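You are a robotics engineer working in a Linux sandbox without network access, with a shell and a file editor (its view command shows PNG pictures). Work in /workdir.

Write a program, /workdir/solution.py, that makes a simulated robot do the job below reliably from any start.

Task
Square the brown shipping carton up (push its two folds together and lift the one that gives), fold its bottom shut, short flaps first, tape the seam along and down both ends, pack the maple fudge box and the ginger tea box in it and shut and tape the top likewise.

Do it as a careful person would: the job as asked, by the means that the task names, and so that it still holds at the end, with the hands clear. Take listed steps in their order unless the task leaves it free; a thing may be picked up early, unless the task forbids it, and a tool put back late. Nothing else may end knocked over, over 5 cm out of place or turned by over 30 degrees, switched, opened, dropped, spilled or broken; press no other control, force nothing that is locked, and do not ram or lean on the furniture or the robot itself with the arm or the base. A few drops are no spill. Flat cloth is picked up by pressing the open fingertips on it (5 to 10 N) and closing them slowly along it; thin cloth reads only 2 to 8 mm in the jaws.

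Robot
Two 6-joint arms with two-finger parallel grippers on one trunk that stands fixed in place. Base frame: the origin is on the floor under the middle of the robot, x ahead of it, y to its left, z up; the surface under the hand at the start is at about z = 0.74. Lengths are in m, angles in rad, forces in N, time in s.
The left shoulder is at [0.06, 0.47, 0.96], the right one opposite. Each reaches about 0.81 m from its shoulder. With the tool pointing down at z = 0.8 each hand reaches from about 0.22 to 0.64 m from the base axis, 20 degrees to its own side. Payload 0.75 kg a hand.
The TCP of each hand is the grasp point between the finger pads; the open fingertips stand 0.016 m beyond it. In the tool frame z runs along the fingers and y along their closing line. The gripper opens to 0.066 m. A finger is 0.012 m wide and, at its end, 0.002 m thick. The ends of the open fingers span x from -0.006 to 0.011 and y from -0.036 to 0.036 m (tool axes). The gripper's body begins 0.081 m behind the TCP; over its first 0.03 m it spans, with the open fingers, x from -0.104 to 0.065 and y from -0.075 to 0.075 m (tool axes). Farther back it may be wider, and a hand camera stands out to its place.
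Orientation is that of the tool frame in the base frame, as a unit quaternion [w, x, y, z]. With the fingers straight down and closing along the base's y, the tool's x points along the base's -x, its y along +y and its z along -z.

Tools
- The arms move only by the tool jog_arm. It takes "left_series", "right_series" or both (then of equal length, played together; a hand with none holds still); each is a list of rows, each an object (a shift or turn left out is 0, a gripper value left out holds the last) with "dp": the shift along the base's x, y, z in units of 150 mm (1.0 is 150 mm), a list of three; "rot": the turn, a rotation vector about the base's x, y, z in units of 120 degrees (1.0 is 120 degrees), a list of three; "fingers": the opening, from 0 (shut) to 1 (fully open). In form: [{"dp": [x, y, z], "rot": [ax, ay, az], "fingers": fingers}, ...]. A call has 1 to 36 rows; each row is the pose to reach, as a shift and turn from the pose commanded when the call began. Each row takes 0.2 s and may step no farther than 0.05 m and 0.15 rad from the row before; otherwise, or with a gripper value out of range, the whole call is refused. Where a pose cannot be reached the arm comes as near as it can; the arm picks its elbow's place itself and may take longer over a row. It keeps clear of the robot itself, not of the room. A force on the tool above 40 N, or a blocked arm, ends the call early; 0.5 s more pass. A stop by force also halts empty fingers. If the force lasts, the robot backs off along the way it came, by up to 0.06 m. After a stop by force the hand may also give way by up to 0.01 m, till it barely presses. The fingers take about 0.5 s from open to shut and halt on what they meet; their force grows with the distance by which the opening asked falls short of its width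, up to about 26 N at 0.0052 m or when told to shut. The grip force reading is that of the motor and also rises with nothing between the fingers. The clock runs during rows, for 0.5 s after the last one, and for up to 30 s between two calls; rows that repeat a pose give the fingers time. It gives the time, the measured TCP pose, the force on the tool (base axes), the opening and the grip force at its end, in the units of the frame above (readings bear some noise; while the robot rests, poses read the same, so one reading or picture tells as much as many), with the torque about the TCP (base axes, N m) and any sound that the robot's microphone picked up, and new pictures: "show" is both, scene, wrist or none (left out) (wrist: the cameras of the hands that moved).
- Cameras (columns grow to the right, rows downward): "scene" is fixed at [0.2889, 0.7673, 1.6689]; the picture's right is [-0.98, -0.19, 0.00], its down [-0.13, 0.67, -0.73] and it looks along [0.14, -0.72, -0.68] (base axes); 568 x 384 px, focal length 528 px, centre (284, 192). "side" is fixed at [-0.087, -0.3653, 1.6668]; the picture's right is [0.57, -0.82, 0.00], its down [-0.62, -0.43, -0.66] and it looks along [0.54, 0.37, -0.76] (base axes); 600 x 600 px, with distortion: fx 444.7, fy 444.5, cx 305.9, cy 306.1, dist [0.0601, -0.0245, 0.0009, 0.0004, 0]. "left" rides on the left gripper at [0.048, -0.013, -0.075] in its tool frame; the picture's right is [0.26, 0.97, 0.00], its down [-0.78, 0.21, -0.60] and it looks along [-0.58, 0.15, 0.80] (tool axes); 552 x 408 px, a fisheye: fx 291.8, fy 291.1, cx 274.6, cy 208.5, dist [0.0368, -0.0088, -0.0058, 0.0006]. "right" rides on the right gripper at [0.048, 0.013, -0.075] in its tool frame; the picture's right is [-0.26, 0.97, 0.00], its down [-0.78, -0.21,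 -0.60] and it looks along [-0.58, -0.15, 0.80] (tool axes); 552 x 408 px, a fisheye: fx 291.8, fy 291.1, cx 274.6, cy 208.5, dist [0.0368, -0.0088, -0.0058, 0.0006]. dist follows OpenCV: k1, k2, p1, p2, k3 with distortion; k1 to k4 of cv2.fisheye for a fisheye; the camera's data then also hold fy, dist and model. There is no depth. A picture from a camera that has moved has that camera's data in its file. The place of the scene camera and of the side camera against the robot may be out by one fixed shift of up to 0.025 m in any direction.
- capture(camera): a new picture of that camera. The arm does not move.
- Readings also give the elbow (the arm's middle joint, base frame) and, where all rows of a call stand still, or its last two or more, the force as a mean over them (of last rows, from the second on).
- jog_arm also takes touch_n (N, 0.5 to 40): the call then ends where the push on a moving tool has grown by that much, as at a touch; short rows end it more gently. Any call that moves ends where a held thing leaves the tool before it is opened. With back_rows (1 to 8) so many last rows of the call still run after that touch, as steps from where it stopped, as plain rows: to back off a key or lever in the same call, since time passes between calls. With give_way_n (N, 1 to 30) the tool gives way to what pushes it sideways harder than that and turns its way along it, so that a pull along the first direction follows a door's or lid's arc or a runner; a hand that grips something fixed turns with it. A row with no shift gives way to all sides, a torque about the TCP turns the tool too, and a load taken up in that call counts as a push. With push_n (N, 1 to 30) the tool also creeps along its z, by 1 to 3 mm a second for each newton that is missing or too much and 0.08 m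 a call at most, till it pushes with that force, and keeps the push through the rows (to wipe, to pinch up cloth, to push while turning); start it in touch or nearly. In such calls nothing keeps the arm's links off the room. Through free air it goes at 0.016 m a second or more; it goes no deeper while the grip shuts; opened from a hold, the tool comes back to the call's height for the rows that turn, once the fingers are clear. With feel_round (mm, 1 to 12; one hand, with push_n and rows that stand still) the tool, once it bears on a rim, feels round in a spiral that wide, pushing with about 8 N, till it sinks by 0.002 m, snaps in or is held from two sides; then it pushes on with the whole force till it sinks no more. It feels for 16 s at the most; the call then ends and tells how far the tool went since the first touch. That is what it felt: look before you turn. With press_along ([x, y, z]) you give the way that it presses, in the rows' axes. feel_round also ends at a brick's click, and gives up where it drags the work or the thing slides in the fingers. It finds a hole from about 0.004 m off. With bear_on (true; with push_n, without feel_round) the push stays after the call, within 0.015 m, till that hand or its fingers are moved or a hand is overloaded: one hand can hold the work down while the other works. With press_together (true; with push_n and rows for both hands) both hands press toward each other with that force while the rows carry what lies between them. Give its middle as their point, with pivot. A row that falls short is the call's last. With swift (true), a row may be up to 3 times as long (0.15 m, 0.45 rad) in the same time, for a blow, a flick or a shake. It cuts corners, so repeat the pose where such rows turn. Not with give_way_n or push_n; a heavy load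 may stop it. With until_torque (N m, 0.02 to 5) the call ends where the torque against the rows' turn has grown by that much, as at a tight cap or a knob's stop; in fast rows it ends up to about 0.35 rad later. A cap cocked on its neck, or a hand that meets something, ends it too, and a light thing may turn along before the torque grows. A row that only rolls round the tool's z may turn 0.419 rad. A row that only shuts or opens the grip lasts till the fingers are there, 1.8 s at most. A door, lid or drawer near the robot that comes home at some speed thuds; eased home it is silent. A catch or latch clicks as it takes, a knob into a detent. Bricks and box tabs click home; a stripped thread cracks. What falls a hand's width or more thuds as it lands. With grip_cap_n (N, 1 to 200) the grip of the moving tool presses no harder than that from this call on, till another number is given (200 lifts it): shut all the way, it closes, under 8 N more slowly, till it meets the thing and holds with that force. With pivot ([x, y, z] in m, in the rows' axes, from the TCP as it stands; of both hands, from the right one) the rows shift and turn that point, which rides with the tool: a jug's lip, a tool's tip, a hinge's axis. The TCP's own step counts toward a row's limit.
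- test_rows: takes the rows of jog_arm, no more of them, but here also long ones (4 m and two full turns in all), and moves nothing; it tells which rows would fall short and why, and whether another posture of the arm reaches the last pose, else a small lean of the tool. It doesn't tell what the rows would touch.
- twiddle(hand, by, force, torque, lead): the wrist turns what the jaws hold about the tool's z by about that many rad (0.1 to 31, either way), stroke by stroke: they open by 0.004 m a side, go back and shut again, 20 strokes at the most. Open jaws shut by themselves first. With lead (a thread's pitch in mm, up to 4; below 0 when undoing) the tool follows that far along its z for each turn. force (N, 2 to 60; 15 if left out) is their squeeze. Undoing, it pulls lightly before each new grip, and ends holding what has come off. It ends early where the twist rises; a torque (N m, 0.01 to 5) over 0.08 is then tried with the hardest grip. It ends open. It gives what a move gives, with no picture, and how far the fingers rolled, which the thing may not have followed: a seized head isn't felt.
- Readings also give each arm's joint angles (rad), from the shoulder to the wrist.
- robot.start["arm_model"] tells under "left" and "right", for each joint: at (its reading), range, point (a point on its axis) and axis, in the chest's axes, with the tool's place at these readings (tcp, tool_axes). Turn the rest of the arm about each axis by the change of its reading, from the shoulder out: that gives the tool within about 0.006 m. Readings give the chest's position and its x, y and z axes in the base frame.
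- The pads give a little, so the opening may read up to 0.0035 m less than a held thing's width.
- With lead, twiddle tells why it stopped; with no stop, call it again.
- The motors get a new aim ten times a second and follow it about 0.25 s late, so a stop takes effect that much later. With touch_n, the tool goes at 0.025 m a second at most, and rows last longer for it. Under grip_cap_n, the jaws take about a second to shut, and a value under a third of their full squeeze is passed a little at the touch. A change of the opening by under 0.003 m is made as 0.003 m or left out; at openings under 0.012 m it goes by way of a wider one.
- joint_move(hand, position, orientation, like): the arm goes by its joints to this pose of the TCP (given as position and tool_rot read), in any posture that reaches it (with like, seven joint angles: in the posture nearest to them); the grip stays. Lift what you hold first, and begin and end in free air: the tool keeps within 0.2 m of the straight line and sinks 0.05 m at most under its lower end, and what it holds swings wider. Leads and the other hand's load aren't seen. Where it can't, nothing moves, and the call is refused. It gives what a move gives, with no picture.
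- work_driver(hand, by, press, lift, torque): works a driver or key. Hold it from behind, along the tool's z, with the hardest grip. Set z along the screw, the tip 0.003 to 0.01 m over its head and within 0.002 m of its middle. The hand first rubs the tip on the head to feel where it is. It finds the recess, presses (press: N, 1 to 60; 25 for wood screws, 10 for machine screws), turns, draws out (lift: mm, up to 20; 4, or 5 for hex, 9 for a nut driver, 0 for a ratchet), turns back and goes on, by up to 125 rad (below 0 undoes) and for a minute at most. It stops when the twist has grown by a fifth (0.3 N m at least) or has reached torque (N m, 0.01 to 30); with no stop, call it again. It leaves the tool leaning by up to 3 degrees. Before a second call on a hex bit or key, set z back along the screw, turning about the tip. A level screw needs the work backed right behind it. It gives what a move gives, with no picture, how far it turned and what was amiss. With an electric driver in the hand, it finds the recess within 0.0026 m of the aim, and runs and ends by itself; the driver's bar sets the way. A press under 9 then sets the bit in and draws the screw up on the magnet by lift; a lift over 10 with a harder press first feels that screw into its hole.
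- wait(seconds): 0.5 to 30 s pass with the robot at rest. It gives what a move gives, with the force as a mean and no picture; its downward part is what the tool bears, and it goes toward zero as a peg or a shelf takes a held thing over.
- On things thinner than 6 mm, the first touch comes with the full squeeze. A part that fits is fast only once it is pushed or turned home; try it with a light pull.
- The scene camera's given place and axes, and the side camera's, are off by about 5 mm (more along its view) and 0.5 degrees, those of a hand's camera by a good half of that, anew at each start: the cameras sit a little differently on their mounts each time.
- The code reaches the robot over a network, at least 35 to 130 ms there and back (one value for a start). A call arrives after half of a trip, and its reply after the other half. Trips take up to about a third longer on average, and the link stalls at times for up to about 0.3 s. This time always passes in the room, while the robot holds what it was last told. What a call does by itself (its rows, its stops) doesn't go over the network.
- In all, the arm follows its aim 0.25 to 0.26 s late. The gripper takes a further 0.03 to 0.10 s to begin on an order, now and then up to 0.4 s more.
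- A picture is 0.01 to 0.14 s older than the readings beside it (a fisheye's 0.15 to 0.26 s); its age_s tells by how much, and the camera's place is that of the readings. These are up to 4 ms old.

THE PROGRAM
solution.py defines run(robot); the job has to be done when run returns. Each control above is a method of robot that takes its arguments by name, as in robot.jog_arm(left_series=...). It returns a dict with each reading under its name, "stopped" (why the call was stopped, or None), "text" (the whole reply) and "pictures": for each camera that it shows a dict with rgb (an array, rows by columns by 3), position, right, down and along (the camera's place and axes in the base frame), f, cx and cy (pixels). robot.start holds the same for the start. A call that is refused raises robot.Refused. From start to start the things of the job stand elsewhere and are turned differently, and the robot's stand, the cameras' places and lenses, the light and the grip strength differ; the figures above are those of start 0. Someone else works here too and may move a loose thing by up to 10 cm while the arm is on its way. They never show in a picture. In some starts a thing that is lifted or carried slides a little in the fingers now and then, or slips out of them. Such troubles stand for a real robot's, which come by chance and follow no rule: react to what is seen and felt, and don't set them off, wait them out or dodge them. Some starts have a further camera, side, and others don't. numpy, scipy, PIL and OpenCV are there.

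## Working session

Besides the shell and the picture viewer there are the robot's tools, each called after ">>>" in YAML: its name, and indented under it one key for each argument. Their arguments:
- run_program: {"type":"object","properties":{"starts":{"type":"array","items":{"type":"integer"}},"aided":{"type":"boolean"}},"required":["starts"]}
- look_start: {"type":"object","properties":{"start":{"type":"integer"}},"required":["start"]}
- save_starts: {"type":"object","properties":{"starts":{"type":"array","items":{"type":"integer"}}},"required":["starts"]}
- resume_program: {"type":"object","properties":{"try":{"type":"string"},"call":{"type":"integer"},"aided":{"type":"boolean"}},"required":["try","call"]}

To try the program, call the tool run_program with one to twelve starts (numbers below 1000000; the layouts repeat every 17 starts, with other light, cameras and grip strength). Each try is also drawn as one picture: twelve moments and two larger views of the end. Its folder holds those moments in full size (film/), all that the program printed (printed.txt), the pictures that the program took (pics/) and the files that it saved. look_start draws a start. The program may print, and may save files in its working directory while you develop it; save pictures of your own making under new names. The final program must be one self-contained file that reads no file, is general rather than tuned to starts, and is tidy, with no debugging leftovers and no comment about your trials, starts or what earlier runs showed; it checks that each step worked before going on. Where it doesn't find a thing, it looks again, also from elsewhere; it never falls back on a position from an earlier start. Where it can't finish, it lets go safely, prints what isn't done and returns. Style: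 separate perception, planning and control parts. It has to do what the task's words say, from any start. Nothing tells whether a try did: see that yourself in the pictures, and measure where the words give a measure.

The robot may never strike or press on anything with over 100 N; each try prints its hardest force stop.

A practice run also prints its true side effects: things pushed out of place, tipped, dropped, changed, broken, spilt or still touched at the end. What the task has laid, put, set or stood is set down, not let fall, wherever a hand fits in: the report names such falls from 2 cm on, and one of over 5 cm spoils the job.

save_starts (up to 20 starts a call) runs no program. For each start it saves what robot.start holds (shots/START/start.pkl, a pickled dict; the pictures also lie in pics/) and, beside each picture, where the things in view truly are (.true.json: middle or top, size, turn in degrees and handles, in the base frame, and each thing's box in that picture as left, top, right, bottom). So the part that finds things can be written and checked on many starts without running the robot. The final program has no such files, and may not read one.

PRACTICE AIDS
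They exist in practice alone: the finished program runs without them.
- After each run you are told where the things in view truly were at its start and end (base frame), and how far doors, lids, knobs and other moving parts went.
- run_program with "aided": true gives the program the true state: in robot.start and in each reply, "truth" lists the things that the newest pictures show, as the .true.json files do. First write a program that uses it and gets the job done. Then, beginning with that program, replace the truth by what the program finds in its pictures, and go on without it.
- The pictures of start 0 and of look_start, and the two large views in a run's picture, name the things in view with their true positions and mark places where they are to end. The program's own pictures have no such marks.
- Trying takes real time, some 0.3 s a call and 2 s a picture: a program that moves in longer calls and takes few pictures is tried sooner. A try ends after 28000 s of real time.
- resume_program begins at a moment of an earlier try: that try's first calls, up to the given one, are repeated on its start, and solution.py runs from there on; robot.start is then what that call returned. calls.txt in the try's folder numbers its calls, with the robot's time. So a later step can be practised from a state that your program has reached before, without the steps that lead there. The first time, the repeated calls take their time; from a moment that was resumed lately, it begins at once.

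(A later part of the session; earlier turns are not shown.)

View /workdir/v/a.png

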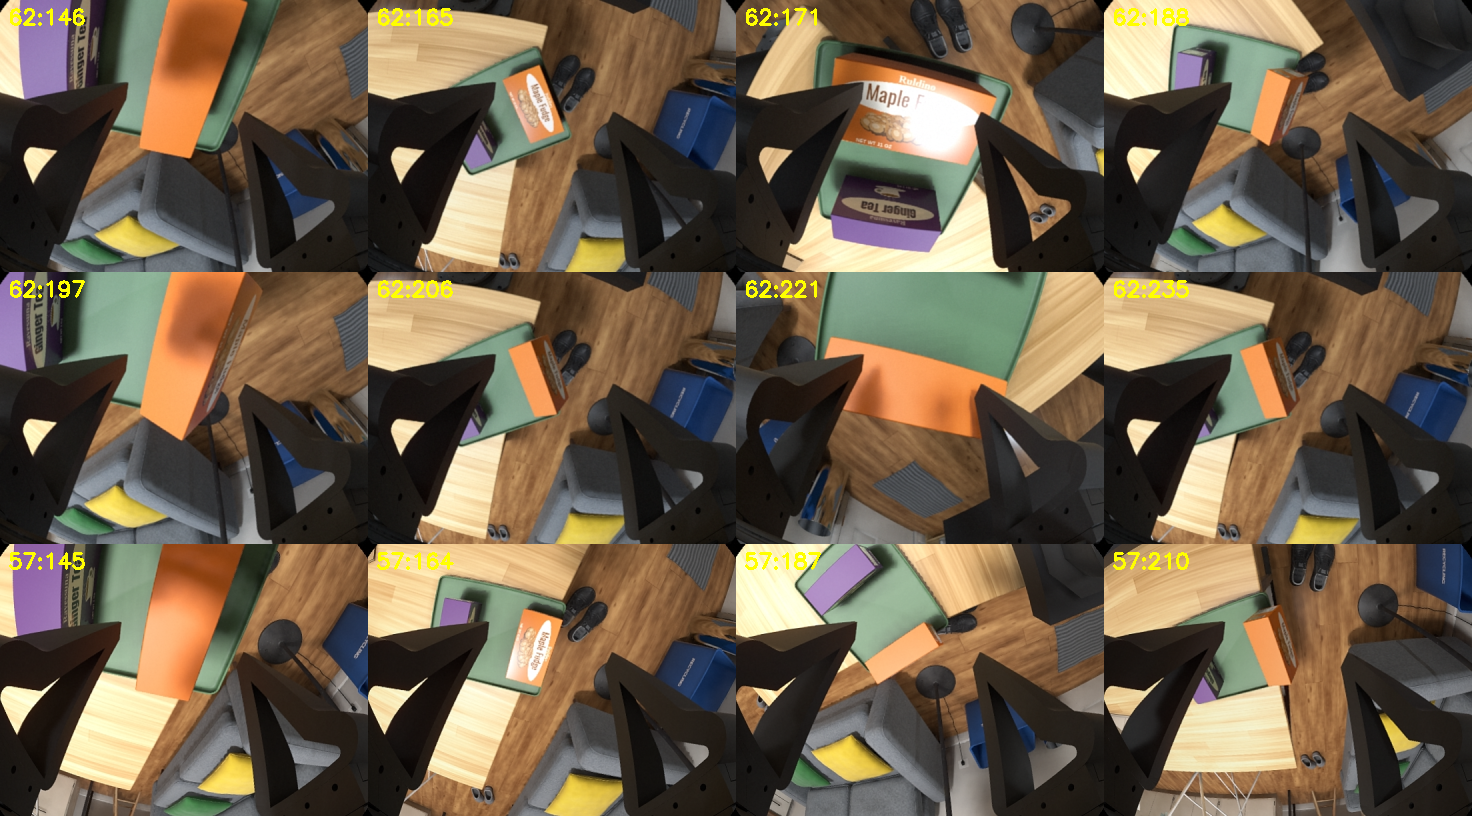

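```bash
cd /workdir; cat src/c_things.py; sed -n 1,140p src/z_dev.py | cut -c1-220 | head -60
```

```text
# ---- The things of the job, each in its own axes with z from the table up ----

# The carton's state: the angle between its walls and, once it stands, its middle's height and its flaps' angles.
Form = namedtuple('Form', 'wall height flaps', defaults=(None, (0, 0, 0, 0)))


def grid(xs, ys, z):
    return [(x, y, z) for x in xs for y in ys]


def flat_carton():
    """The folded carton about its middle, x from its left fold to its right one."""
    def top(x, y):
        return x - 0.185, y, min(0.0122, 0.007 + 0.035 * x)

    marks = [(top(0.15, a), top(0.15, b), True) for a, b in ((-0.118, -0.055), (-0.042, 0.042), (0.055, 0.118))]
    for side in (-1, 1):
        for start, end, crease, fold in ((0.008, 0.144, 0.047, 0.002), (0.156, 0.362, 0.0505, 0.368)):
            marks += [(top(start, side * crease), top(end, side * crease), True),
                      (top(start, side * (crease + 0.0762)), top(end, side * (crease + 0.0762)), False),
                      (top(fold, side * 0.055), top(fold, side * 0.12), False)]
    return Shape('brown', grid((-0.15, -0.08, 0, 0.08, 0.15), (-0.09, 0, 0.09), 0.01), [], marks, Form(2))


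def treat_box(size, colour):
    half = vec(*size) / 2
    spots = grid(np.linspace(-0.8, 0.8, 4) * half[0], (0.009 - half[1], half[1] - 0.009), size[2] + 0.004)
    return Shape(colour, spots, [Block(vec(0, 0, half[2] + 0.004), half)])


FLAT = flat_carton()
TRAY = Shape('green', grid((-0.092, 0.092), np.linspace(-0.12, 0.12, 5), 0.004)
             + grid((-0.04, 0.04), (-0.12, 0.12), 0.004), [Block(vec(0, 0, 0.0055), vec(0.105, 0.135, 0.0055))])
FUDGE, FUDGE_TOPPLED = treat_box((0.135, 0.048, 0.072), 'orange'), treat_box((0.135, 0.072, 0.048), 'orange')
TEA, TEA_TOPPLED = treat_box((0.125, 0.052, 0.070), 'purple'), treat_box((0.125, 0.070, 0.052), 'purple')


def polygon(corners):
    return [(a, b, False) for a, b in zip(corners, np.roll(corners, 1, 0))]


def ring(x, y, z, radius):
    angles = np.linspace(0, 360, int(radius / 0.0015), endpoint=False)
    return polygon([vec(x, y, z) + radius * heading(angle) for angle in angles])


def leaflet():
    """The leaning instruction sheet with its boldest drawings, about the middle of its foot."""
    sheet = np.array([X, between(31, Z, Y)]) / 1000
    box = np.array([(5, 78), (36, 103), (97, 80), (97, 54), (69, 28), (6, 51)])
    outlines = ([(-215, -3), (215, -3), (215, 302), (-215, 302)], box, box - (104, 0),
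                [(-199, 232), (-114, 200), (-114, 140), (-199, 173)], [(109, 30), (201, 30), (201, 91), (109, 91)])
    spots = [(x, s) for x in (-160, -60, 40, 140) for s in (12, 125, 262)]
    return Shape('white', spots @ sheet, [], [mark for corners in outlines for mark in polygon(corners @ sheet)])


LEAFLET = leaflet()
GUN = Shape('red', grid((-0.14, -0.11, -0.08, -0.05), (-0.017,), 0.04) + grid((0.015, 0.05), (-0.01, 0.025), 0.054),
            [Block(vec(-0.0935, -0.017, 0.029), vec(0.06, 0.0105, 0.015))],
            ring(0.0315, 0.0085, 0.053, 0.054) + ring(0.0315, 0.0085, 0.053, 0.038)
            + ring(0.138, -0.0515, 0.054, 0.012))


def upturned_gun():
    """The gun lying on its roll, with its side plate uppermost."""
    plate = np.array([(-45, 35, 49), (-49, -20, 49), (59, -17, 56), (138, 52, 62), (136, 61, 62)]) / 1000
    roll = [mark for radius in (0.038, 0.054) for mark in ring(0.03, -0.005, 0.052, radius) if mark[0][1] < -0.02]
    spots = grid((-0.14, -0.12, -0.1, -0.08), (0.017,), 0.03) + grid((0.02, 0.04), (-0.03,), 0.052)
    handle = Block(vec(-0.1015, 0.017, 0.021), vec(0.052, 0.0105, 0.015), rot_y(-0.07))
    return Shape('red', spots, [handle], polygon(plate) + roll)


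def gun_on_edge(pitch, plate_side):
    """The gun standing on edge with its butt raised by `pitch`, about its roll; its plate is toward y or -y."""
    R = rot_y(rad(pitch)) @ rot(X * rad(90 * plate_side))

    def placed(points):
        return (np.array(points) - (0.0315, 0.0085, 0.029)) @ R.T + 0.055 * Z

    rims = [placed(mark[:2]) for z in (0.005, 0.053) for mark in ring(0.0315, 0.0085, z, 0.054)]
    plate = placed([(-0.045, -0.035, 0), (0.136, -0.061, 0)])
    roller = placed([(0.138, -0.0515, 0.004), (0.138, -0.0515, 0.054)])
    lines = [rim for rim in rims if rim[0, 2] > 0.06] + [plate, roller + 0.012 * X, roller - 0.012 * X]
    centre, half, _ = GUN.blocks[0]
    return Shape('red', placed(grid((-0.14, -0.11, -0.08, -0.05), (-0.017,), 0.029)), [Block(placed(centre), half, R)],
                 [(*line, False) for line in lines])


GUN_UPTURNED = upturned_gun()
GUNS_ON_EDGE = [gun_on_edge(-7, 1)] + [gun_on_edge(pitch, -1) for pitch in range(-19, 60, 12)]

BOARD, FLAP = 0.0035, 0.0755
END, SIDE = 0.112, 0.0765                    # from the carton's middle to its short and long walls
END_RIM, SIDE_RIM = 0.047, 0.0505            # from its middle up to their flaps' creases
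LID = SIDE_RIM + BOARD / 2                   # from its middle up to the shut top
ON_FLAPS, ON_BOTTOM = SIDE_RIM + FLAP, LID   # height of its middle when it stands so
WALLS = ((-X, END, END_RIM, SIDE), (X, END, END_RIM, SIDE), (-Y, SIDE, SIDE_RIM, END), (Y, SIDE, SIDE_RIM, END))
OPEN, CREASED, SHUT = (0, 0, 0, 0), (87, 87, 42, 42), (90, 90, 90, 90)


def panel(edge, along, length, across, half_width):
    """A piece of board that extends from the middle of one of its edges."""
    return Block(edge + along * length / 2, vec(length / 2, half_width, 1e-4),
                 np.c_[along, across, np.cross(along, across)])


def lying_tube(angle):
    """The flat carton with its short walls raised to the given angle."""
    rise = between(angle, X, Z)
    foot = vec(-0.185, 0, BOARD / 2)
    top = foot + 2 * SIDE * rise
    blocks = [panel(corner, X, 2 * END, Y, ON_FLAPS) for corner in (foot, top)]
    blocks += [panel(corner, rise, 2 * SIDE, Y, END_RIM + FLAP) for corner in (foot, foot + 2 * END * X)]
    creases = [(top + (0.005, y, 0.002), top + (0.22, y, 0.002), True) for y in (-SIDE_RIM, SIDE_RIM)]
    return Shape('brown', top + grid((0.03, 0.11, 0.19), (-0.09, 0, 0.09), 0), blocks, creases, Form(angle))


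def standing_carton(height, flaps, wall=90):
    """The carton with x along its seam; blocks 0-3 are the upper flaps, folded by the given angles."""
    across = heading(wall)
    upper, walls = [], []
    for angle, (out, distance, rim, half) in zip(flaps, WALLS):
        foot = distance * (out[0] * X + out[1] * across)
        along = out[0] * across - out[1] * X
        flap = between(angle, Z, np.cross(Z, along))
        upper.append(panel(foot + (height + rim) * Z, flap, FLAP + BOARD / 2, along, half - 0.003))
        walls.append(panel(foot, Z, height + rim, along, half))
    spots = grid((-0.1, 0, 0.1), (-0.07, 0.07), height + LID)
    return Shape('brown', spots, upper + walls, form=Form(wall, height, flaps))


def taped_carton(height):
    top = height + LID
    box = Block(vec(0, 0, top / 2), vec(END + BOARD / 2, SIDE + BOARD / 2, top / 2))
    return Shape('brown', grid((-0.1, 0, 0.1), (-0.07, 0.07), top), [box], form=Form(90, height, SHUT))


def carton_shape(form):
    if form.height:
        return standing_carton(form.height, form.flaps, form.wall)
    return lying_tube(form.wall) if form.wall > 6 else FLAT


def measure_walls(views, seen):
    form = seen.shape.form
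    return best(fit(views, carton_shape(form._replace(wall=form.wall + more)), seen.place) for more in range(-4, 5, 2))


def measure_flaps(views, seen, least=0):
    """The sighting with the long flaps at the angles seen; one that does not show keeps the angle expected."""
    form, angles = seen.shape.form, np.arange(least, 91, 2)
    if tape_cover(views, seen.place, form.height):
        return fit(views, taped_carton(form.height), seen.place)

    def evidence(view, shape, flap):
        edges = shape.edges(view, seen.place)
        borne, shown = support(view, edges, seen.place)
        return (borne - 0.35 * shown)[edges.part == flap].sum()

    for i in (2, 3):
        forms = [form._replace(flaps=(*form.flaps[:i], angle, *form.flaps[i + 1:])) for angle in angles]
        scores = [sum(evidence(view, shape, i) for view in views) for shape in map(carton_shape, forms)]
        form = forms[np.argmax(scores + 2 * np.exp(-((angles - form.flaps[i]) / 10) ** 2))]
    return fit(views, carton_shape(form), seen.place)


def short_flap_down(view, place, height):
    """Whether the dark finger that holds the nearer short flap down shows above that flap."""
    lines = [grid([x], np.linspace(0, 0.04, 15), height + END_RIM + z) for x, z in ((-0.05, 0.018), (-0.1, 0))]
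    finger, flap = sample(view.hsv, view.project(place.world(lines)))[..., 2]
    return finger.min() < 0.6 * np.median(flap)


def tape_cover(views, place, height):
    """The share of a flat lid's seam with tape on both its sides; tape is more vivid than the board."""
    lid = np.reshape(grid(np.linspace(-0.095, 0.095, 20), (-0.055, -0.007, 0.007, 0.055), height + LID), (20, 4, 3))
    taped = []
    for view in views:
        pixels = view.project(place.world(lid))
        saturation = sample(view.hsv, pixels)[..., 1]
        bare = np.median(saturation[:, [0, 3]])
        taped.append(((saturation > bare + 0.1) & (sample(view.free, pixels) > 0))[:, 1:3].all(1))
    return np.any(taped, 0).mean() if np.all(taped, 0).mean() > 0.4 else 0.0


def tail_cover(view, place, height, end):
    """The share of an end wall's upper half that has tape down its middle."""
    wall = [[(end * (END + BOARD / 2), y, height + z) for y in (-0.055, -0.045, -0.007, 0.007, 0.045, 0.055)]
            for z in np.linspace(0.004, 0.038, 10)]
    saturation = sample(view.hsv, view.project(place.world(wall)))[..., 1]
    return np.mean(saturation[:, 2:4].mean(1) > np.median(saturation[:, [0, 1, 4, 5]], 1) + 0.05)


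def red_outline(margin):
    """Points about the gun's middle that lie by this margin outside the edges of its red handle and hub."""
    sides = grid(np.linspace(-0.13, -0.075, 8), -0.0158 + (0.0106 + margin) * vec(-1, 1), 0.013)
    end = grid([-0.0345 + 2 * margin], np.linspace(-0.021, -0.013, 12), 0.014)
    hub = [vec(0.026, 0.0095, 0.025) + (0.038 + 2.5 * margin) * heading(angle) for angle in range(0, 360, 15)]
    return np.array(sides + end + hub)


def gun_seat(view, grasp):
    """The tool's pose in the held gun's axes, which may have slid and swivelled away from the planned grasp."""
    red, green, blue = cv2.split(view.rgb)
    redness = ((red - 2 * green + blue) / (red + green + blue + 30)).clip(0, 0.16)
    random, slips = np.random.default_rng(0), np.outer((0, 0, 0, -0.03, -0.055, -0.08), (1, 0, 0, 0))
    for margin, spread in ((0.003, 1), (0.002, 0.3), (0.001, 0.12), (0.0007, 0.05), (0.0007, 0.02)):
        slips = random.choice(slips, 6000) + random.normal(size=(6000, 4)) * spread * (0.015, 0, 0.01, 0.1)
        points, axes = grasp.p + slips[:, None, :3], Rotation.from_rotvec(slips[:, 3:] * Y).as_matrix() @ grasp.R
        inside, outside = (sample(redness, view.project_held((red_outline(m) - points) @ axes))
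                           for m in (-margin, margin))
        slips = slips[np.argsort((outside - inside).mean(1) + 0.05 * abs(slips[:, 3]))[:30]]
    slip = np.median(slips, 0)
    return Way(grasp.p + slip[:3], rot_y(slip[3]) @ grasp.R)


# ---------------- practice harness (not part of the final program) ----------------
import pickle, time, sys, traceback, copy
_log=open('log.txt','w')
def say(*a): _log.write(' '.join(map(str,a))+'\n'); _log.flush()
ii=lambda v:'('+','.join(str(int(round(x))) for x in v)+')'
mm=lambda v:ii(1000*np.asarray(v))
class Spy:
    def __init__(s,r): s.__dict__.update(r=r,n=0,T={},fresh=set(),t=0,start=r.start,Refused=r.Refused,pics=open('views.pkl','wb'),npic=0,job=None)
    def __getattr__(s,k):
        def g(**kw):
            r=getattr(s.r,k)(**kw); s.n+=1; s.t=r.get('time',s.t)
            if k in('jog_arm','joint_move'): s.fresh=set()
            for t in r.get('truth') or []: nm=t['name'].replace('brown shipping carton ',''); s.T[nm]=t; s.fresh.add(nm)
            if k=='capture' and kw['camera'] in SHOULDER:
                h=kw['camera']; p=dict(r['pictures'][h]); p['rgb']=cv2.imencode('.png',p['rgb'])[1]
                pickle.dump((s.n,h,(lambda a:(tuple(a.reading),a.q,a.gap))(s.job.rig.arms[h]),p,s.job.rig.arms[h].calibration.values,dict(s.T)),s.pics); s.pics.flush()
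            ex=[l for l in r['text'].split('\n') if not l.startswith(('left_','right_','chest','time','right joints','left joints','stops so far'))]
            if ex and k!='capture': say('    !',s.n,' | '.join(ex)[:160])
            s.last=r; return r
        return g
def plain(o):
    if isinstance(o,Place): return ('P',tuple(o))
    if isinstance(o,Way): return ('W',tuple(o))
    if isinstance(o,Block): return ('B',tuple(o))
    if isinstance(o,Form): return ('F',tuple(o))
    for k in('FLAT','TRAY','FUDGE','TEA','GUN','LEAFLET','GUN_UPTURNED','TEA_TOPPLED','FUDGE_TOPPLED',*['GUNS_ON_EDGE[%d]'%i for i in range(len(GUNS_ON_EDGE))]):
        if o is eval(k): return ('G',k)
    if isinstance(o,(Thing,Shape,Arm,Calibration)): return ('O',type(o).__name__,{k:plain(v) for k,v in o.__dict__.items()})
    if isinstance(o,(list,tuple)): return ('L',[plain(v) for v in o])
    return ('V',o)
def unplain(o):
    if o[0]=='O': x=object.__new__(globals()[o[1]]); x.__dict__.update({k:unplain(v) for k,v in o[2].items()}); return x
    return {'P':lambda v:Place(*v),'W':lambda v:Way(*v),'B':lambda v:Block(*v),'F':lambda v:Form(*v),'G':eval,'L':lambda v:[unplain(i) for i in v],'V':lambda v:v}[o[0]](o[1])
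def cstate(S):
    T=S.T
    try:
        o=(vec(*T['front bottom flap']['pivot'])+T['front top flap']['pivot'])/2; u=vec(*T['back wall']['pivot'])-T['left wall']['pivot']; f=lambda k:T[k]['now'] if k in T else -99
        old=sum(k not in S.fresh for k in('front bottom flap','front top flap','back wall','left wall'))
        S.prev,last=S.__dict__.get('cur'),None; S.cur='C%s az%.0f w%d b%s t%s%s'%(mm((o+T['back wall']['centre'])/2),azimuth(u),f('left wall'),*[ii([f(k+e) for k in('left','right','front','back')]) for e in(' bottom flap
    except KeyError: return ''
def spy_on(S):
    names={}; G=globals()
    def named(f):
        def g(*a):
            r=f(*a)
            for p in([r] if isinstance(r,dict) else []):
                for k,l in p.items(): names[id(l)]=(k,l)
            return r
        return g
    for k in [k for k in G if k.startswith('plan_')]: G[k]=named(G[k])
    fo=Rig.follow
    def follow(self,*legs,**kw):
        t=''
        for l in legs:
            nm=S.leg=names.get(id(l),('',))[0]
            try: t+=fo(self,l,**kw)
            finally:
                if nm:
```

```bash
cd /workdir; cat src/b_see.py
```

```text
# =====================================================================================
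# Perception: pictures, edge models and their fitting
# =====================================================================================

Block = namedtuple('Block', 'centre half R', defaults=(np.eye(3),))
Edges = namedtuple('Edges', 'points tangents dark part')
Matches = namedtuple('Matches', 'points pixels normals weights')
Sighting = namedtuple('Sighting', 'score place shape')

STAND = Block(vec(-0.1, 0, 0.81), vec(0.305, 0.75, 0.02))
FINGER_RIM = np.array([(0.0202, 0.0235, -0.0385), (0.0090, 0.0002, 0.0160),
                       (-0.0012, 0.0000, 0.0160), (-0.0260, 0.0064, -0.0600)])
TIP = FINGER_RIM[1:3].mean(0)
KNUCKLE = np.array([(x, y, z) for x, z in ((0.018, -0.04), (0.025, -0.049), (0.025, -0.075)) for y in (0.005, 0.028)])
COLOURS = {  # hue range (degrees), least saturation, greatest saturation, least value
    'green': (62, 180, 0.12, 1.0, 0.1), 'purple': (240, 345, 0.15, 1.0, 0.1),
    'orange': (10, 63, 0.15, 1.0, 0.3), 'red': (-25, 11, 0.25, 1.0, 0.25),
    'brown': (10, 48, 0.15, 0.8, 0.08), 'white': (0, 360, 0.0, 0.27, 0.2)}


def sample(image, pixels):
    """Bilinear values of an image at an array of pixel positions."""
    flat = pixels.reshape(-1, pixels.shape[-2], 2).astype(np.float32)
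    values = cv2.remap(image, flat, None, cv2.INTER_LINEAR)
    return values.reshape(pixels.shape[:-1] + image.shape[2:])


def blur(image, sigma):
    return cv2.GaussianBlur(image, (0, 0), sigma)


def hidden(points, eye, blocks):
    """Which points have one of the blocks between them and the eye."""
    covered = np.zeros(len(points), bool)
    for block in blocks:
        start, ray = (points - block.centre) @ block.R, (eye - points) @ block.R + 1e-9
        a, b = (-block.half - start) / ray, (block.half - start) / ray
        covered |= np.minimum(a, b).max(1).clip(0.01) < np.maximum(a, b).min(1).clip(None, 1)
    return covered


class Calibration:
    """How one arm and its camera differ from what the robot reports of them."""

    SPREAD = np.r_[0.015, 0.005, 0.005, 0.04, 0.025, 0.045, np.repeat([0.002, 0.005, 0.003, 0.004], 3), 0.003]

    def __init__(self, hand, values=0 * SPREAD):
        self.hand, self.values = hand, values
        self.joints, self.camera_shift, camera_turn, shift, turn, zoom = np.split(values, [6, 9, 12, 15, 18])
        self.camera_turn, self.turn, self.zoom = rot(camera_turn), rot(turn), 1 + float(zoom[0])
        self.shift = shift + SHOULDER[hand] - self.turn @ SHOULDER[hand]

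    def pose(self, q):
        """The tool's true pose at these joint readings."""
        p, R = forward(self.hand, q + self.joints)[:2]
        return Way(self.shift + self.turn @ p, self.turn @ R)

    def on_arm(self, way):
        """A true pose as seen from the arm's slightly misplaced foot."""
        return way._replace(p=(way.p - self.shift) @ self.turn, R=self.turn.T @ way.R)


class View:
    """One picture of a hand camera; it follows later corrections of its arm's calibration."""

    def __init__(self, picture, arm):
        self.arm, self.q, self.gap = arm, arm.q, arm.gap
        p, R = arm.reading[:2]
        axes = Rotation.from_matrix(np.c_[picture['right'], picture['down'], picture['along']])
        self.mount = R.T @ (picture['position'] - p), R.T @ axes.as_matrix()
        self.focal = np.float32([picture['f'], picture.get('fy', picture['f'])])
        self.middle = np.float32([picture['cx'], picture['cy']])
        self.lens = np.float32([*picture['dist'][::-1], 1])
        self.rgb = blur(np.float32(picture['rgb']), 0.8)
        self.tone = np.log(self.rgb + 25) * np.float32([0.85, 0.5, 0.2])
        self.hsv = cv2.cvtColor(self.rgb / 255, cv2.COLOR_RGB2HSV)
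        self.free = self._beside_fingers()
        gx, gy = (cv2.Sobel(self.tone, -1, *order, scale=1 / 8) for order in ((1, 0), (0, 1)))
        xx, yy, xy = (gx * gx).sum(2), (gy * gy).sum(2), (gx * gy).sum(2)
        self.grain = np.dstack([yy - xx, -2 * xy]) * (self.free / (xx + yy + 0.025 ** 2))[..., None]

    def _pixels(self, local, zoom):
        radius = np.hypot(local[..., 0], local[..., 1]) + 1e-9
        angle = np.minimum(np.arctan2(radius, local[..., 2]), 1.5)
        scale = zoom * angle * np.polyval(self.lens, angle * angle) / radius
        return local[..., :2] * scale[..., None] * self.focal + self.middle

    def project_held(self, points, calibration=None):
        """The pixels of points given in the tool's axes."""
        c = calibration or self.arm.calibration
        return self._pixels((points - self.mount[0] - c.camera_shift) @ c.camera_turn @ self.mount[1], c.zoom)

    def project_finger(self, points, side, calibration=None):
        return self.project_held((points + Y * self.gap / 2) * (1, side, 1), calibration)

    def _beside_fingers(self):
        free = np.pad(np.ones(np.subtract(self.rgb.shape[:2], 2), np.float32), 1)
        for side in (-1, 1):
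            for corners in (FINGER_RIM, np.r_[KNUCKLE, FINGER_RIM[[0, 3]]]):
                hull = cv2.convexHull(np.int32(self.project_finger(corners, side)))
                cv2.fillConvexPoly(free, hull, 0)
                cv2.polylines(free, [hull], True, 0, 20)
        return cv2.erode(free, np.ones((5, 5)))

    def fingertip(self, side):
        """The pixel of a fingertip's middle, from the dark finger's outline; fingers open."""
        a, b, c, d = FINGER_RIM
        rim = np.r_[np.linspace(b + 0.3 * (a - b), b, 12), np.linspace(b, c, 12)[1:-1],
                    np.linspace(c, c + 0.25 * (d - c), 12)]
        pixels = self.project_finger(rim, side)
        outward = np.gradient(pixels, axis=0)[:, ::-1] * (-side, side)
        outward /= norm(outward, axis=1, keepdims=True)
        grey, shift = self.rgb.sum(2), np.zeros(2)
        for step in (1.0, 0.1):
            shifts = shift + step * np.mgrid[-25:26, -25:26].reshape(2, -1).T
            line = pixels + shifts[:, None]
            contrast = sample(grey, line + 1.5 * outward) - sample(grey, line - 1.5 * outward)
            shift = shifts[contrast.sum(1).argmax()]
        return self.project_finger(TIP, side) + shift

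    def camera(self, calibration=None):
        c = calibration or self.arm.calibration
        p, R = c.pose(self.q)[:2]
        return p + R @ (self.mount[0] + c.camera_shift), R @ c.camera_turn @ self.mount[1]

    def project(self, points, calibration=None):
        p, R = (a.astype(points.dtype) for a in self.camera(calibration))
        return self._pixels((points - p) @ R, (calibration or self.arm.calibration).zoom)

    def project_edges(self, points, tangents):
        pixels = self.project(points)
        along = self.project(points + 0.002 * tangents) - pixels
        return pixels, along / (np.hypot(along[..., :1], along[..., 1:]) + 1e-9)

    def coloured(self, name):
        low, high, dull, vivid, dim = COLOURS[name]
        hue, saturation, value = cv2.split(self.hsv)
        return self.free * (((hue - low) % 360 <= high - low) & (saturation >= dull)
                            & (saturation <= vivid) & (value >= dim))

    def match(self, edges, place, width):
        """For each model edge point, the best picture edge within `width` pixels across it."""
        pixels, along = self.project_edges(place.world(edges.points), edges.tangents @ place.R.T)
        normals = along[:, ::-1] * (-1, 1)
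        offsets = np.arange(-width, width + 0.1, 0.25)[:, None]
        line = pixels + offsets[..., None] * normals

        def tone(across):
            return sum(sample(self.tone, line + across * normals + k * along) for k in (-2, 0, 2)) / 3

        step = norm(tone(0.8) - tone(-0.8), axis=2)
        ridge = np.minimum(tone(-2.5).sum(2), tone(2.5).sum(2)) - tone(0).sum(2)
        strength = np.where(edges.dark, 2 * ridge, step).clip(0)
        peak = np.pad((strength[1:-1] >= strength[:-2]) & (strength[1:-1] > strength[2:]), ((1, 1), (0, 0)))
        quality = peak * strength ** 2 / (strength ** 2 + 0.06 ** 2) * (sample(self.free, line) > 0.99)
        best = (quality * (1 - 0.5 * (offsets / width) ** 2)).argmax(0), np.arange(len(pixels))
        return Matches(edges.points, line[best], normals, quality[best])

    def misfit(self, matches, place, calibration=None):
        pixels = self.project(place.world(matches.points), calibration)
        return ((pixels - matches.pixels) * matches.normals).sum(1)


class Shape:
    """A thing in its own axes: solid blocks, marks (start, end, dark) and spots of its colour."""

    def __init__(self, colour, spots, blocks, marks=(), form=None):
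        self.colour, self.spots, self.blocks, self.marks = colour, np.array(spots, float), blocks, marks
        self.form = form

    def _segments(self, eye):
        for part, (centre, half, R) in enumerate(self.blocks):
            seen_from = (eye - centre) @ R
            for i, j, k in ((0, 1, 2), (1, 2, 0), (2, 0, 1)):
                for sj, sk in ((1, 1), (1, -1), (-1, 1), (-1, -1)):
                    faces = int(sj * seen_from[j] > half[j]) + int(sk * seen_from[k] > half[k])
                    middle = centre + sj * half[j] * R[:, j] + sk * half[k] * R[:, k]
                    if faces == 1 or faces == 2 and min(half[j], half[k]) > 0.008:
                        yield middle - half[i] * R[:, i], middle + half[i] * R[:, i], False, part
        for start, end, dark in self.marks:
            yield vec(*start), vec(*end), dark, -1

    def edges(self, view, place, eye=None):
        """Points on the edges that show when the thing stands at `place`."""
        eye = view.camera()[0] if eye is None else eye
        rows = []
        for start, end, dark, part in self._segments(place.local(eye)):
            count = int(norm(end - start) / 0.009)
            rows += [(start + (end - start) * (i + 0.5) / count, end - start, dark, part) for i in range(count)]
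        points, tangents, dark, part = map(np.array, zip(*rows))
        shown = ~hidden(points, place.local(eye), self.blocks) & ~hidden(place.world(points), eye, [STAND])
        shown[0] |= not shown.any()
        tangents = tangents / norm(tangents, axis=1, keepdims=True)
        return Edges(points[shown], tangents[shown], dark[shown], part[shown])


def robust(misfit, weights, scale):
    """Residuals whose squares sum to a weighted Cauchy loss."""
    return np.sign(misfit) * scale * np.sqrt(weights * np.log1p((misfit / scale) ** 2))


def support(view, edges, place):
    """For each edge point, how well the picture bears it out (0..1), and whether it is in sight."""
    matches = view.match(edges, place, 3)
    shown = sample(view.free, view.project(place.world(edges.points)))
    return matches.weights * np.exp(-(view.misfit(matches, place) / 2) ** 2), shown


def agreement(view, shape, place):
    """The share (0..1) of the model's edges that the picture bears out."""
    borne, shown = support(view, shape.edges(view, place), place)
    return borne.sum() / max(shown.sum(), 0.6 * len(shown), 8)


def refine(views, shape, place):
    for width in (5, 3, 2):
        found = [view.match(shape.edges(view, place), place, width) for view in views]

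        def residuals(x):
            return np.concatenate([robust(view.misfit(m, Place(*x)), m.weights, width / 3)
                                   for view, m in zip(views, found)] + [(x - place) * (50, 50, 0.2)])

        place = Place(*least_squares(residuals, place, x_scale=(0.002, 0.002, 1), max_nfev=8).x)
    return place


def candidates(view, shape, guess, span, turn):
    """The few places within span (m) and turn (degrees) of the guess that best suit the picture."""
    random = np.random.default_rng(0)
    edges = shape.edges(view, guess, guess.at(0, 0, 3) if turn > 50 else None)
    chosen = random.permutation(len(edges.points))[:90]
    colour, texture = view.coloured(shape.colour), blur(view.grain, 10)

    def turned(points, places):
        c, s = np.cos(rad(places[:, 2:])), np.sin(rad(places[:, 2:]))
        x, y, z = points.T
        return np.float32(np.stack([c * x - s * y, s * x + c * y, z + 0 * c], -1))

    def placed(points, places):
        return turned(points, places) + np.float32(places * (1, 1, 0) + TABLE * Z)[:, None]

    def tint(places):
        pixels = view.project(placed(shape.spots, places))
        return sample(colour, pixels).mean(1) / sample(view.free, pixels).mean(1).clip(0.6)

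    def outline(places, grain):
        pixels, along = view.project_edges(placed(edges.points[chosen], places),
                                           turned(edges.tangents[chosen], places))
        g, c, s = sample(grain, pixels), along[..., 0], along[..., 1]
        return ((g[..., 0] * (c * c - s * s) + g[..., 1] * 2 * c * s).mean(1)
                / sample(view.free, pixels).mean(1).clip(0.7))

    cell = vec(0.008, 0.008, deg(0.008 / norm(edges.points[:, :2], axis=1).mean()))
    extent = vec(span, span, turn)
    places = guess + random.uniform(-1, 1, (int(np.prod(2 * extent / cell).clip(2000, 60000)), 3)) * extent
    for sigma in (4.0, 2.5, 1.5):
        grain = blur(view.grain, sigma) - texture
        scores = np.concatenate([tint(part) * outline(part, grain)
                                 for part in np.array_split(places, len(places) // 2000 + 1)])
        ranked, kept = places[np.argsort(-scores)[:3000]], []
        while len(ranked) and len(kept) < 6 * sigma - 5:
            kept.append(ranked[0])
            ranked = ranked[norm((ranked - ranked[0]) / cell, axis=1) > 1.2]
        places = np.repeat(kept, 200, 0) + random.normal(size=(200 * len(kept), 3)) * cell * sigma / 8
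    return [Place(*place) for place in kept], tint(np.array(kept))


def fit(views, shape, place):
    place = refine(views, shape, place)
    return Sighting(np.mean([agreement(view, shape, place) for view in views]), place, shape)


def best(sightings):
    return max(sightings, key=lambda sighting: sighting.score)


def locate(views, shape, guess, span, turn):
    """The best place for the shape near a guess, and how well the pictures agree with it."""
    sightings = []
    for view in views:
        for place, tint in zip(*candidates(view, shape, guess, span, turn)):
            seen = fit(views, shape, place)
            sightings.append(seen._replace(score=seen.score * min(1.0, tint / 0.7)))
    return best(sightings)


def calibrate(arms, views, sightings):
    """Fit both arms' calibrations, and return the places of the things used.

    The views show the open fingertips; sightings are {shape: [(view, place), ...]} of things at rest."""
    tips = [(own[0], side, np.median([view.fingertip(side) for view in own], 0))
            for own in ([view for view in views if view.arm is arm] for arm in arms) for side in (-1, 1)]
    shapes = list(sightings)
    rows = [(i, view, place) for i, shape in enumerate(shapes) for view, place in sightings[shape]]
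    spread = np.tile(Calibration.SPREAD, len(arms))
    x = np.concatenate([arm.calibration.values for arm in arms]
                       + [np.median([place for _, place in sightings[shape]], 0) for shape in shapes])

    def split(x):
        values, places = x[:len(spread)].reshape(len(arms), -1), x[len(spread):].reshape(-1, 3)
        return {arm: Calibration(arm.hand, v) for arm, v in zip(arms, values)}, [Place(*place) for place in places]

    for width, scale in ((5, 30), (6, 2), (4, 1), (3, 0.7), (2, 0.7)):
        found = [view.match(shapes[i].edges(view, place), place, width) for i, view, place in rows]

        def residuals(x):
            fits, places = split(x)
            return np.concatenate(
                [robust(view.misfit(m, places[i], fits[view.arm]), m.weights, scale) / 3
                 for (i, view, _), m in zip(rows, found)]
                + [view.project_finger(TIP, side, fits[view.arm]) - pixel for view, side, pixel in tips]
                + [x[:len(spread)] / spread])

        x = least_squares(residuals, x, x_scale='jac', max_nfev=8).x
        fits, places = split(x)
        for arm in arms:
            arm.calibration = fits[arm]
        rows = [(i, view, places[i]) for i, view, _ in rows]
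    return dict(zip(shapes, places))
```

```bash
cd /workdir; cat runs/079_start66/printed.txt | cut -c1-150; cat src/e_ctl.py; sed -n 60,140p src/z_dev.py | cut -c1-200 | tail -45
```

```text
Setback while trying to pack the maple fudge box: a move ended early (stopped in row 7 (left hand): the held thing left the tool; the commanded pose i
Setback while trying to pack the maple fudge box: the maple fudge box is not in the fingers
Setback while trying to pack the maple fudge box: the maple fudge box is not in the fingers
Setback while trying to pack the maple fudge box: the maple fudge box is not in the fingers
Setback while trying to pack the maple fudge box: the maple fudge box is not in the fingers
Setback while trying to pack the maple fudge box: the maple fudge box is not in the fingers
Setback while trying to pack the maple fudge box: a pose is out of reach
Setback while trying to pack the maple fudge box: a pose is out of reach
Not done: pack the maple fudge box, pack the ginger tea box, fold the top shut, tape the top, put the tray back, put the tape gun back


# =====================================================================================
# Control: following plans with soft, lagging arms
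# =====================================================================================

JOINT_STIFFNESS = vec(65, 190, 220, 70, 150, 15)
GENTLE_GRIP, FULL_GRIP = 10, 200


class Setback(Exception):
    """A step did not come out as planned."""


class Refusal(Setback):
    """The robot would not make a move, or not all of it."""


def require(condition, complaint):
    if not condition:
        raise Setback(complaint)


class Arm:
    """One arm's readings and calibration, and the commands that bring its soft joints to a pose."""

    def __init__(self, hand, reply):
        self.hand, self.calibration = hand, Calibration(hand)
        self.trim, self.travel, self.load = ZERO, np.zeros(6), np.zeros(6)
        self.read(reply)
        self.restart()

    def read(self, reply):
        w, x, y, z = reply[self.hand + '_tool_rot']
        self.reading = Way(vec(*reply[self.hand + '_position']), Rotation.from_quat([x, y, z, w]).as_matrix())
        self.q = inverse(self.hand, self.reading, np.delete(reply[self.hand + '_joint angles'], 2))
        self.gap = reply[self.hand + '_finger_gap']

    def restart(self):
        """Go on from where the arm has got to."""
        self.command, self.aim, self.q_aim = self.reading, self.pose, self.q + self.calibration.joints
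        self.load = np.zeros(6)

    @property
    def pose(self):
        return self.calibration.pose(self.q)

    @property
    def error(self):
        return self.pose.p - self.aim.p

    def _give(self):
        """How far the joints stay from their command, from friction, weight and the expected load."""
        q = self.q_aim
        fore = rot_y(q[1] + q[2])
        twist = fore @ rot_z(SENSE[self.hand] * q[3])
        tool = HAND * (twist @ rot_y(q[4]))[:, 2]
        moment = np.cross(tool, -Z)
        upper, lower = (rot_y(q[1]) @ UPPER_ARM)[0], FOREARM * fore[0, 2]
        droop = vec(0, 0, 0, 65 * moment @ fore[:, 2], 22 * moment @ twist[:, 1], 0)
        rising = vec(-1.2, 4.5, 2, -3, -4, -2.5)
        falling = vec(1.2, 70 * upper + 66 * lower + 27 * tool[0], 55 * lower + 4 * tool[0], 3, 4, 2.5)
        friction = (rising + falling + self.travel * (rising - falling)) / 2
        return (droop + friction) / 1000 + jacobian(self.hand, q).T @ self.load / JOINT_STIFFNESS

    def order(self, way, near=None):
        """The pose to command so that the tool arrives at `way`."""
        q = inverse(self.hand, self.calibration.on_arm(way.shifted(self.trim)), self.q_aim if near is None else near)
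        self.travel = np.clip(self.travel + (q - self.q_aim) / 0.002, -1, 1)
        self.q_aim, self.aim = q, way
        return forward(self.hand, q - self.calibration.joints - self._give()).opened(way.grip)

    def row(self, way):
        """A commanded pose as a row of jog_arm."""
        row = dict(dp=((way.p - self.command.p) / 0.15).tolist(),
                   rot=(rotvec(way.R @ self.command.R.T) / rad(120)).tolist())
        return row if way.grip is None else dict(row, fingers=float(way.grip))

    def steps_to(self, way, leg):
        change = 0 if way.load is None else norm(way.load[:3] - self.load[:3]) / 2.01
        return int(np.ceil(max(1, change, self.aim.distance(way, leg.step, leg.turn))))

    def rows_to(self, way, count):
        start, load = self.aim, self.load
        end_load = load if way.load is None else np.pad(way.load, (0, 6 - len(way.load)))
        rows = []
        for t in np.arange(1, count + 1) / count:
            self.load = load + t * (end_load - load)
            rows.append(self.order(start.toward(way, t)))
        return rows


class Rig:
    """Both arms and their cameras."""

    def __init__(self, robot):
        self.robot = robot
        self.arms = {hand: Arm(hand, robot.start) for hand in SHOULDER}
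        self.left, self.right = self.arms['left'], self.arms['right']

    def call(self, tool, **arguments):
        try:
            reply = getattr(self.robot, tool)(**arguments)
        except self.robot.Refused as refusal:
            raise Refusal(f'the robot refused a move ({refusal})') from refusal
        if 'left_position' in reply:
            for arm in self.arms.values():
                arm.read(reply)
        return reply

    def _jog(self, arms, rows, **options):
        """Send rows, each a commanded pose per arm, in as many calls as it takes; returns the replies' text."""
        fine, last = [], [arm.command for arm in arms]
        for row in rows:
            count = int(max(a.distance(b, 0.048, 0.145) for a, b in zip(last, row))) + 1
            fine += [[a.toward(b, (i + 1) / count) for a, b in zip(last, row)] for i in range(count)]
            last = row
        text = ''
        while fine:
            series = {arm.hand + '_series': [] for arm in arms}
            for count, row in enumerate(fine[:36], 1):
                for arm, way in zip(arms, row):
                    series[arm.hand + '_series'].append(arm.row(way))
                if any(arm.command.distance(way, np.inf, 2.0) > 1 for arm, way in zip(arms, row)):
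                    break
            reply = self.call('jog_arm', **series, **options)
            fine, text = fine[count:], text + reply['text'] + '\n'
            for arm, way in zip(arms, row):
                arm.command = way
            if reply['stopped'] or 'out of reach' in reply['text']:
                for arm in arms:
                    arm.restart()
                require(not reply['stopped'], f"a move ended early ({reply['stopped']})")
                raise Refusal('a pose is out of reach')
        return text

    def follow(self, *legs, **options):
        text = ''
        for leg in legs:
            arms, paths = zip(*[(arm, path) for arm, path in zip((self.left, self.right), leg) if path])
            rows = []
            for i in range(max(map(len, paths))):
                ways = [path[min(i, len(path) - 1)] for path in paths]
                count = max(arm.steps_to(way, leg) for arm, way in zip(arms, ways))
                rows += zip(*[arm.rows_to(way, count) for arm, way in zip(arms, ways)])
            text += self._jog(arms, rows, **options)
            for _ in range(leg.settle):
                self._settle(arms)
        return text

    def _settle(self, arms):
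        astray = [arm for arm in arms if norm(arm.error) > 0.0015]
        for arm in astray:
            arm.trim = np.clip(arm.trim - 0.8 * arm.error, -0.015, 0.015)
        if astray:
            self._jog(astray, [[arm.order(arm.aim) for arm in astray]])

    def _nudge(self, arm, height):
        arm.trim = arm.trim + height * Z
        self._jog([arm], [[arm.command.shifted(height * Z)]])

    def skim(self, hand):
        """Raise a fingertip that has stuck on the table until it slides on to its aim."""
        arm = self.arms[hand]
        for _ in range(3):
            if norm(arm.error[:2]) > 0.01:
                self._nudge(arm, 0.0015)

    def unload(self, hand):
        """Raise fingertips just clear of what they have come down on."""
        arm = self.arms[hand]
        self._nudge(arm, np.clip(arm.error[2] + 0.002, 0, 0.008))

    def sink(self, hand):
        """Lower a hand that has stayed above its aim."""
        arm = self.arms[hand]
        if arm.error[2] > 0.002:
            self._nudge(arm, -min(arm.error[2], 0.008))

    def rise(self, *hands):
        """Lift the hands straight out of the work, as far as their joints go."""
        ways = {}
        for arm in map(self.arms.get, hands):
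            way = raised(arm.hand, arm.aim)
            if way.p[2] > arm.aim.p[2] + 0.055:
                ways[arm.hand] = [within_limits(arm.hand, arm.aim.toward(way, t), arm.q_aim) for t in (0.3, 0.6, 1)]
        if ways:
            with suppress(Refusal):
                self.follow(Leg(**ways, step=0.035))

    def withdraw(self, hand):
        """Loosen the fingers, draw them back from whatever they touch and lift the hand."""
        arm = self.arms[hand]
        loose = arm.pose.opened(min(1, (arm.gap + 0.02) / OPENING)).loaded()
        with suppress(Refusal):
            self.follow(Leg(**{hand: [loose] * 4 + [loose.backed(0.04)]}, step=0.012))
        self.rise(hand)

    def _swing(self, arm, path):
        q = posture(arm.hand, path, arm.q)[0]
        arm.trim, arm.load = ZERO, np.zeros(6)
        command = arm.order(path[0].opened(None), q)
        x, y, z, w = Rotation.from_matrix(command.R).as_quat().tolist()
        try:
            reply = self.call('joint_move', hand=arm.hand, position=command.p.tolist(), orientation=[w, x, y, z],
                              like=np.insert(q - arm.calibration.joints, 2, 0).tolist())
            require(not reply['stopped'], f"a move ended early ({reply['stopped']})")
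        except Setback:
            arm.restart()
            raise
        arm.command = command

    def swing_to(self, hand, path):
        """Go by the joints to the path's first pose, in the posture that suits the whole path."""
        arm = self.arms[hand]
        if arm.aim.distance(path[0], 0.002, 0.01) < 1 and len(path) == 1:
            return
        self.rise(hand)
        try:
            self._swing(arm, path)
        except Refusal:
            self._swing(arm, [top_view(hand, SHOULDER[hand] + (0.35, 0, -0.2))])
            self._swing(arm, path)

    def enter(self, plan, *later):
        """Come down from above to the plan's `hover` leg, in postures that suit the later plans too."""
        for hand in SHOULDER:
            if getattr(plan['hover'], hand):
                path = [way for each in (plan, *later) for leg in each.values() for way in getattr(leg, hand)]
                self.swing_to(hand, [raised(hand, path[0])] + path)
        self.follow(plan['hover'])

    def look(self, *hands):
        self.call('wait', seconds=0.5)
        return [View(self.call('capture', camera=hand)['pictures'][hand], self.arms[hand]) for hand in hands]

    def look_from(self, **poses):
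        self.rise(*poses)
        for hand, way in poses.items():
            self.swing_to(hand, [way])
        shut = {hand: [way] * 3 for hand, way in poses.items() if self.arms[hand].gap < 0.064}
        if shut:
            self.follow(Leg(**shut))
        return self.look(*poses)
    def allr(self,*a):
        S.seen=[]
        try: return sa(self,*a)
        finally: S.seen and (say('  round',ii([100*x[0].score for x in S.seen])),told(*max(S.seen,key=lambda x:x[0].score)))
    Job.see_all_round=allr
    def told(s,span):
        shape=s.shape; say('  see','w%d'%shape.form.wall if shape.form else '',S.n,shape.colour,'%.2f'%span,mm(s.place[:2]),'%.1f s%.2f'%(s.place.yaw,s.score),cstate(S) if shape.colour=='brown' else [
        return s
    def pos(hand,path,near):
        q,m=po(hand,path,near); r=max(reach(hand,w) for w in path)
        if m<.05 or r>.603: say('  posture',hand,ii(deg(q)),'margin %.2f reach %.3f'%(m,r))
        return q,m
    def ref(views,shape,place):
        p=rf(views,shape,place)
        if sys._getframe(1).f_code.co_name=='still_there': say('   approach',S.n,mm(p.p-place.p)[:-3]+')','%.1f'%(p.yaw-place.yaw),ii([100*ag(v,shape,p) for v in views]))
        return p
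    def meas(f):
        def g(views,seen,**a):
            s=f(views,seen,**a); say('   meas',mm(s.place[:2]),'%.1f s%.2f w%d'%(s.place.yaw,s.score,s.shape.form.wall),ii(s.shape.form.flaps)); return s
        return g
    tc=tape_cover
    def tcov(*a): r=tc(*a); 0<r<1 and say('   cover %.2f'%r); return r
    tl=tail_cover
    def tlcov(*a): r=tl(*a); say('   tail',S.n,'%d %.1f'%(a[3],r)); return r
    G.update(tail_cover=tlcov)
    def prn(t): say('SETBACK',S.n,t); S.capture(camera='scene')
    G.update(measure_walls=meas(measure_walls),measure_flaps=meas(measure_flaps),tape_cover=tcov,print=prn)
    G.update(locate=loc,posture=pos,refine=ref)
def run(robot):
    S=Spy(robot); spy_on(S); job=S.job=Job(S); first=0; out=open('state.pkl','wb')
    if RESUME:
        f=open('/workdir/runs/%s/state.pkl'%RESUME[0],'rb')
        while S.n<RESUME[1]: S.n,first,st,arms,S.T=pickle.load(f)
        job.__dict__.update({k:unplain(v) for k,v in st.items()})
        for h in arms: job.rig.arms[h].__dict__.update(unplain(arms[h]).__dict__); job.rig.arms[h].read(robot.start)
    for i,(name,step) in list(enumerate(job.steps()))[first:]:
        pickle.dump((S.n,i,{k:plain(v) for k,v in job.__dict__.items() if k!='rig'},{h:plain(a) for h,a in job.rig.arms.items()},S.T),out); out.flush()
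        say('STEP',i,name,'call',S.n,'t %.0f cpu %.0f'%(S.t,time.process_time()))
        if i>LAST: break
        try:
            if not job.attempt(name,step): say('FAIL'); break
        except Exception as e: say('FAIL',traceback.format_exc()[-700:]); S.capture(camera='scene'); break
        if i==0:
            for a in job.rig.arms.values(): say('  cal',ii(10*deg(a.calibration.joints)),mm(a.calibration.values[6:]))
    say('END t %.0f'%S.t)
```

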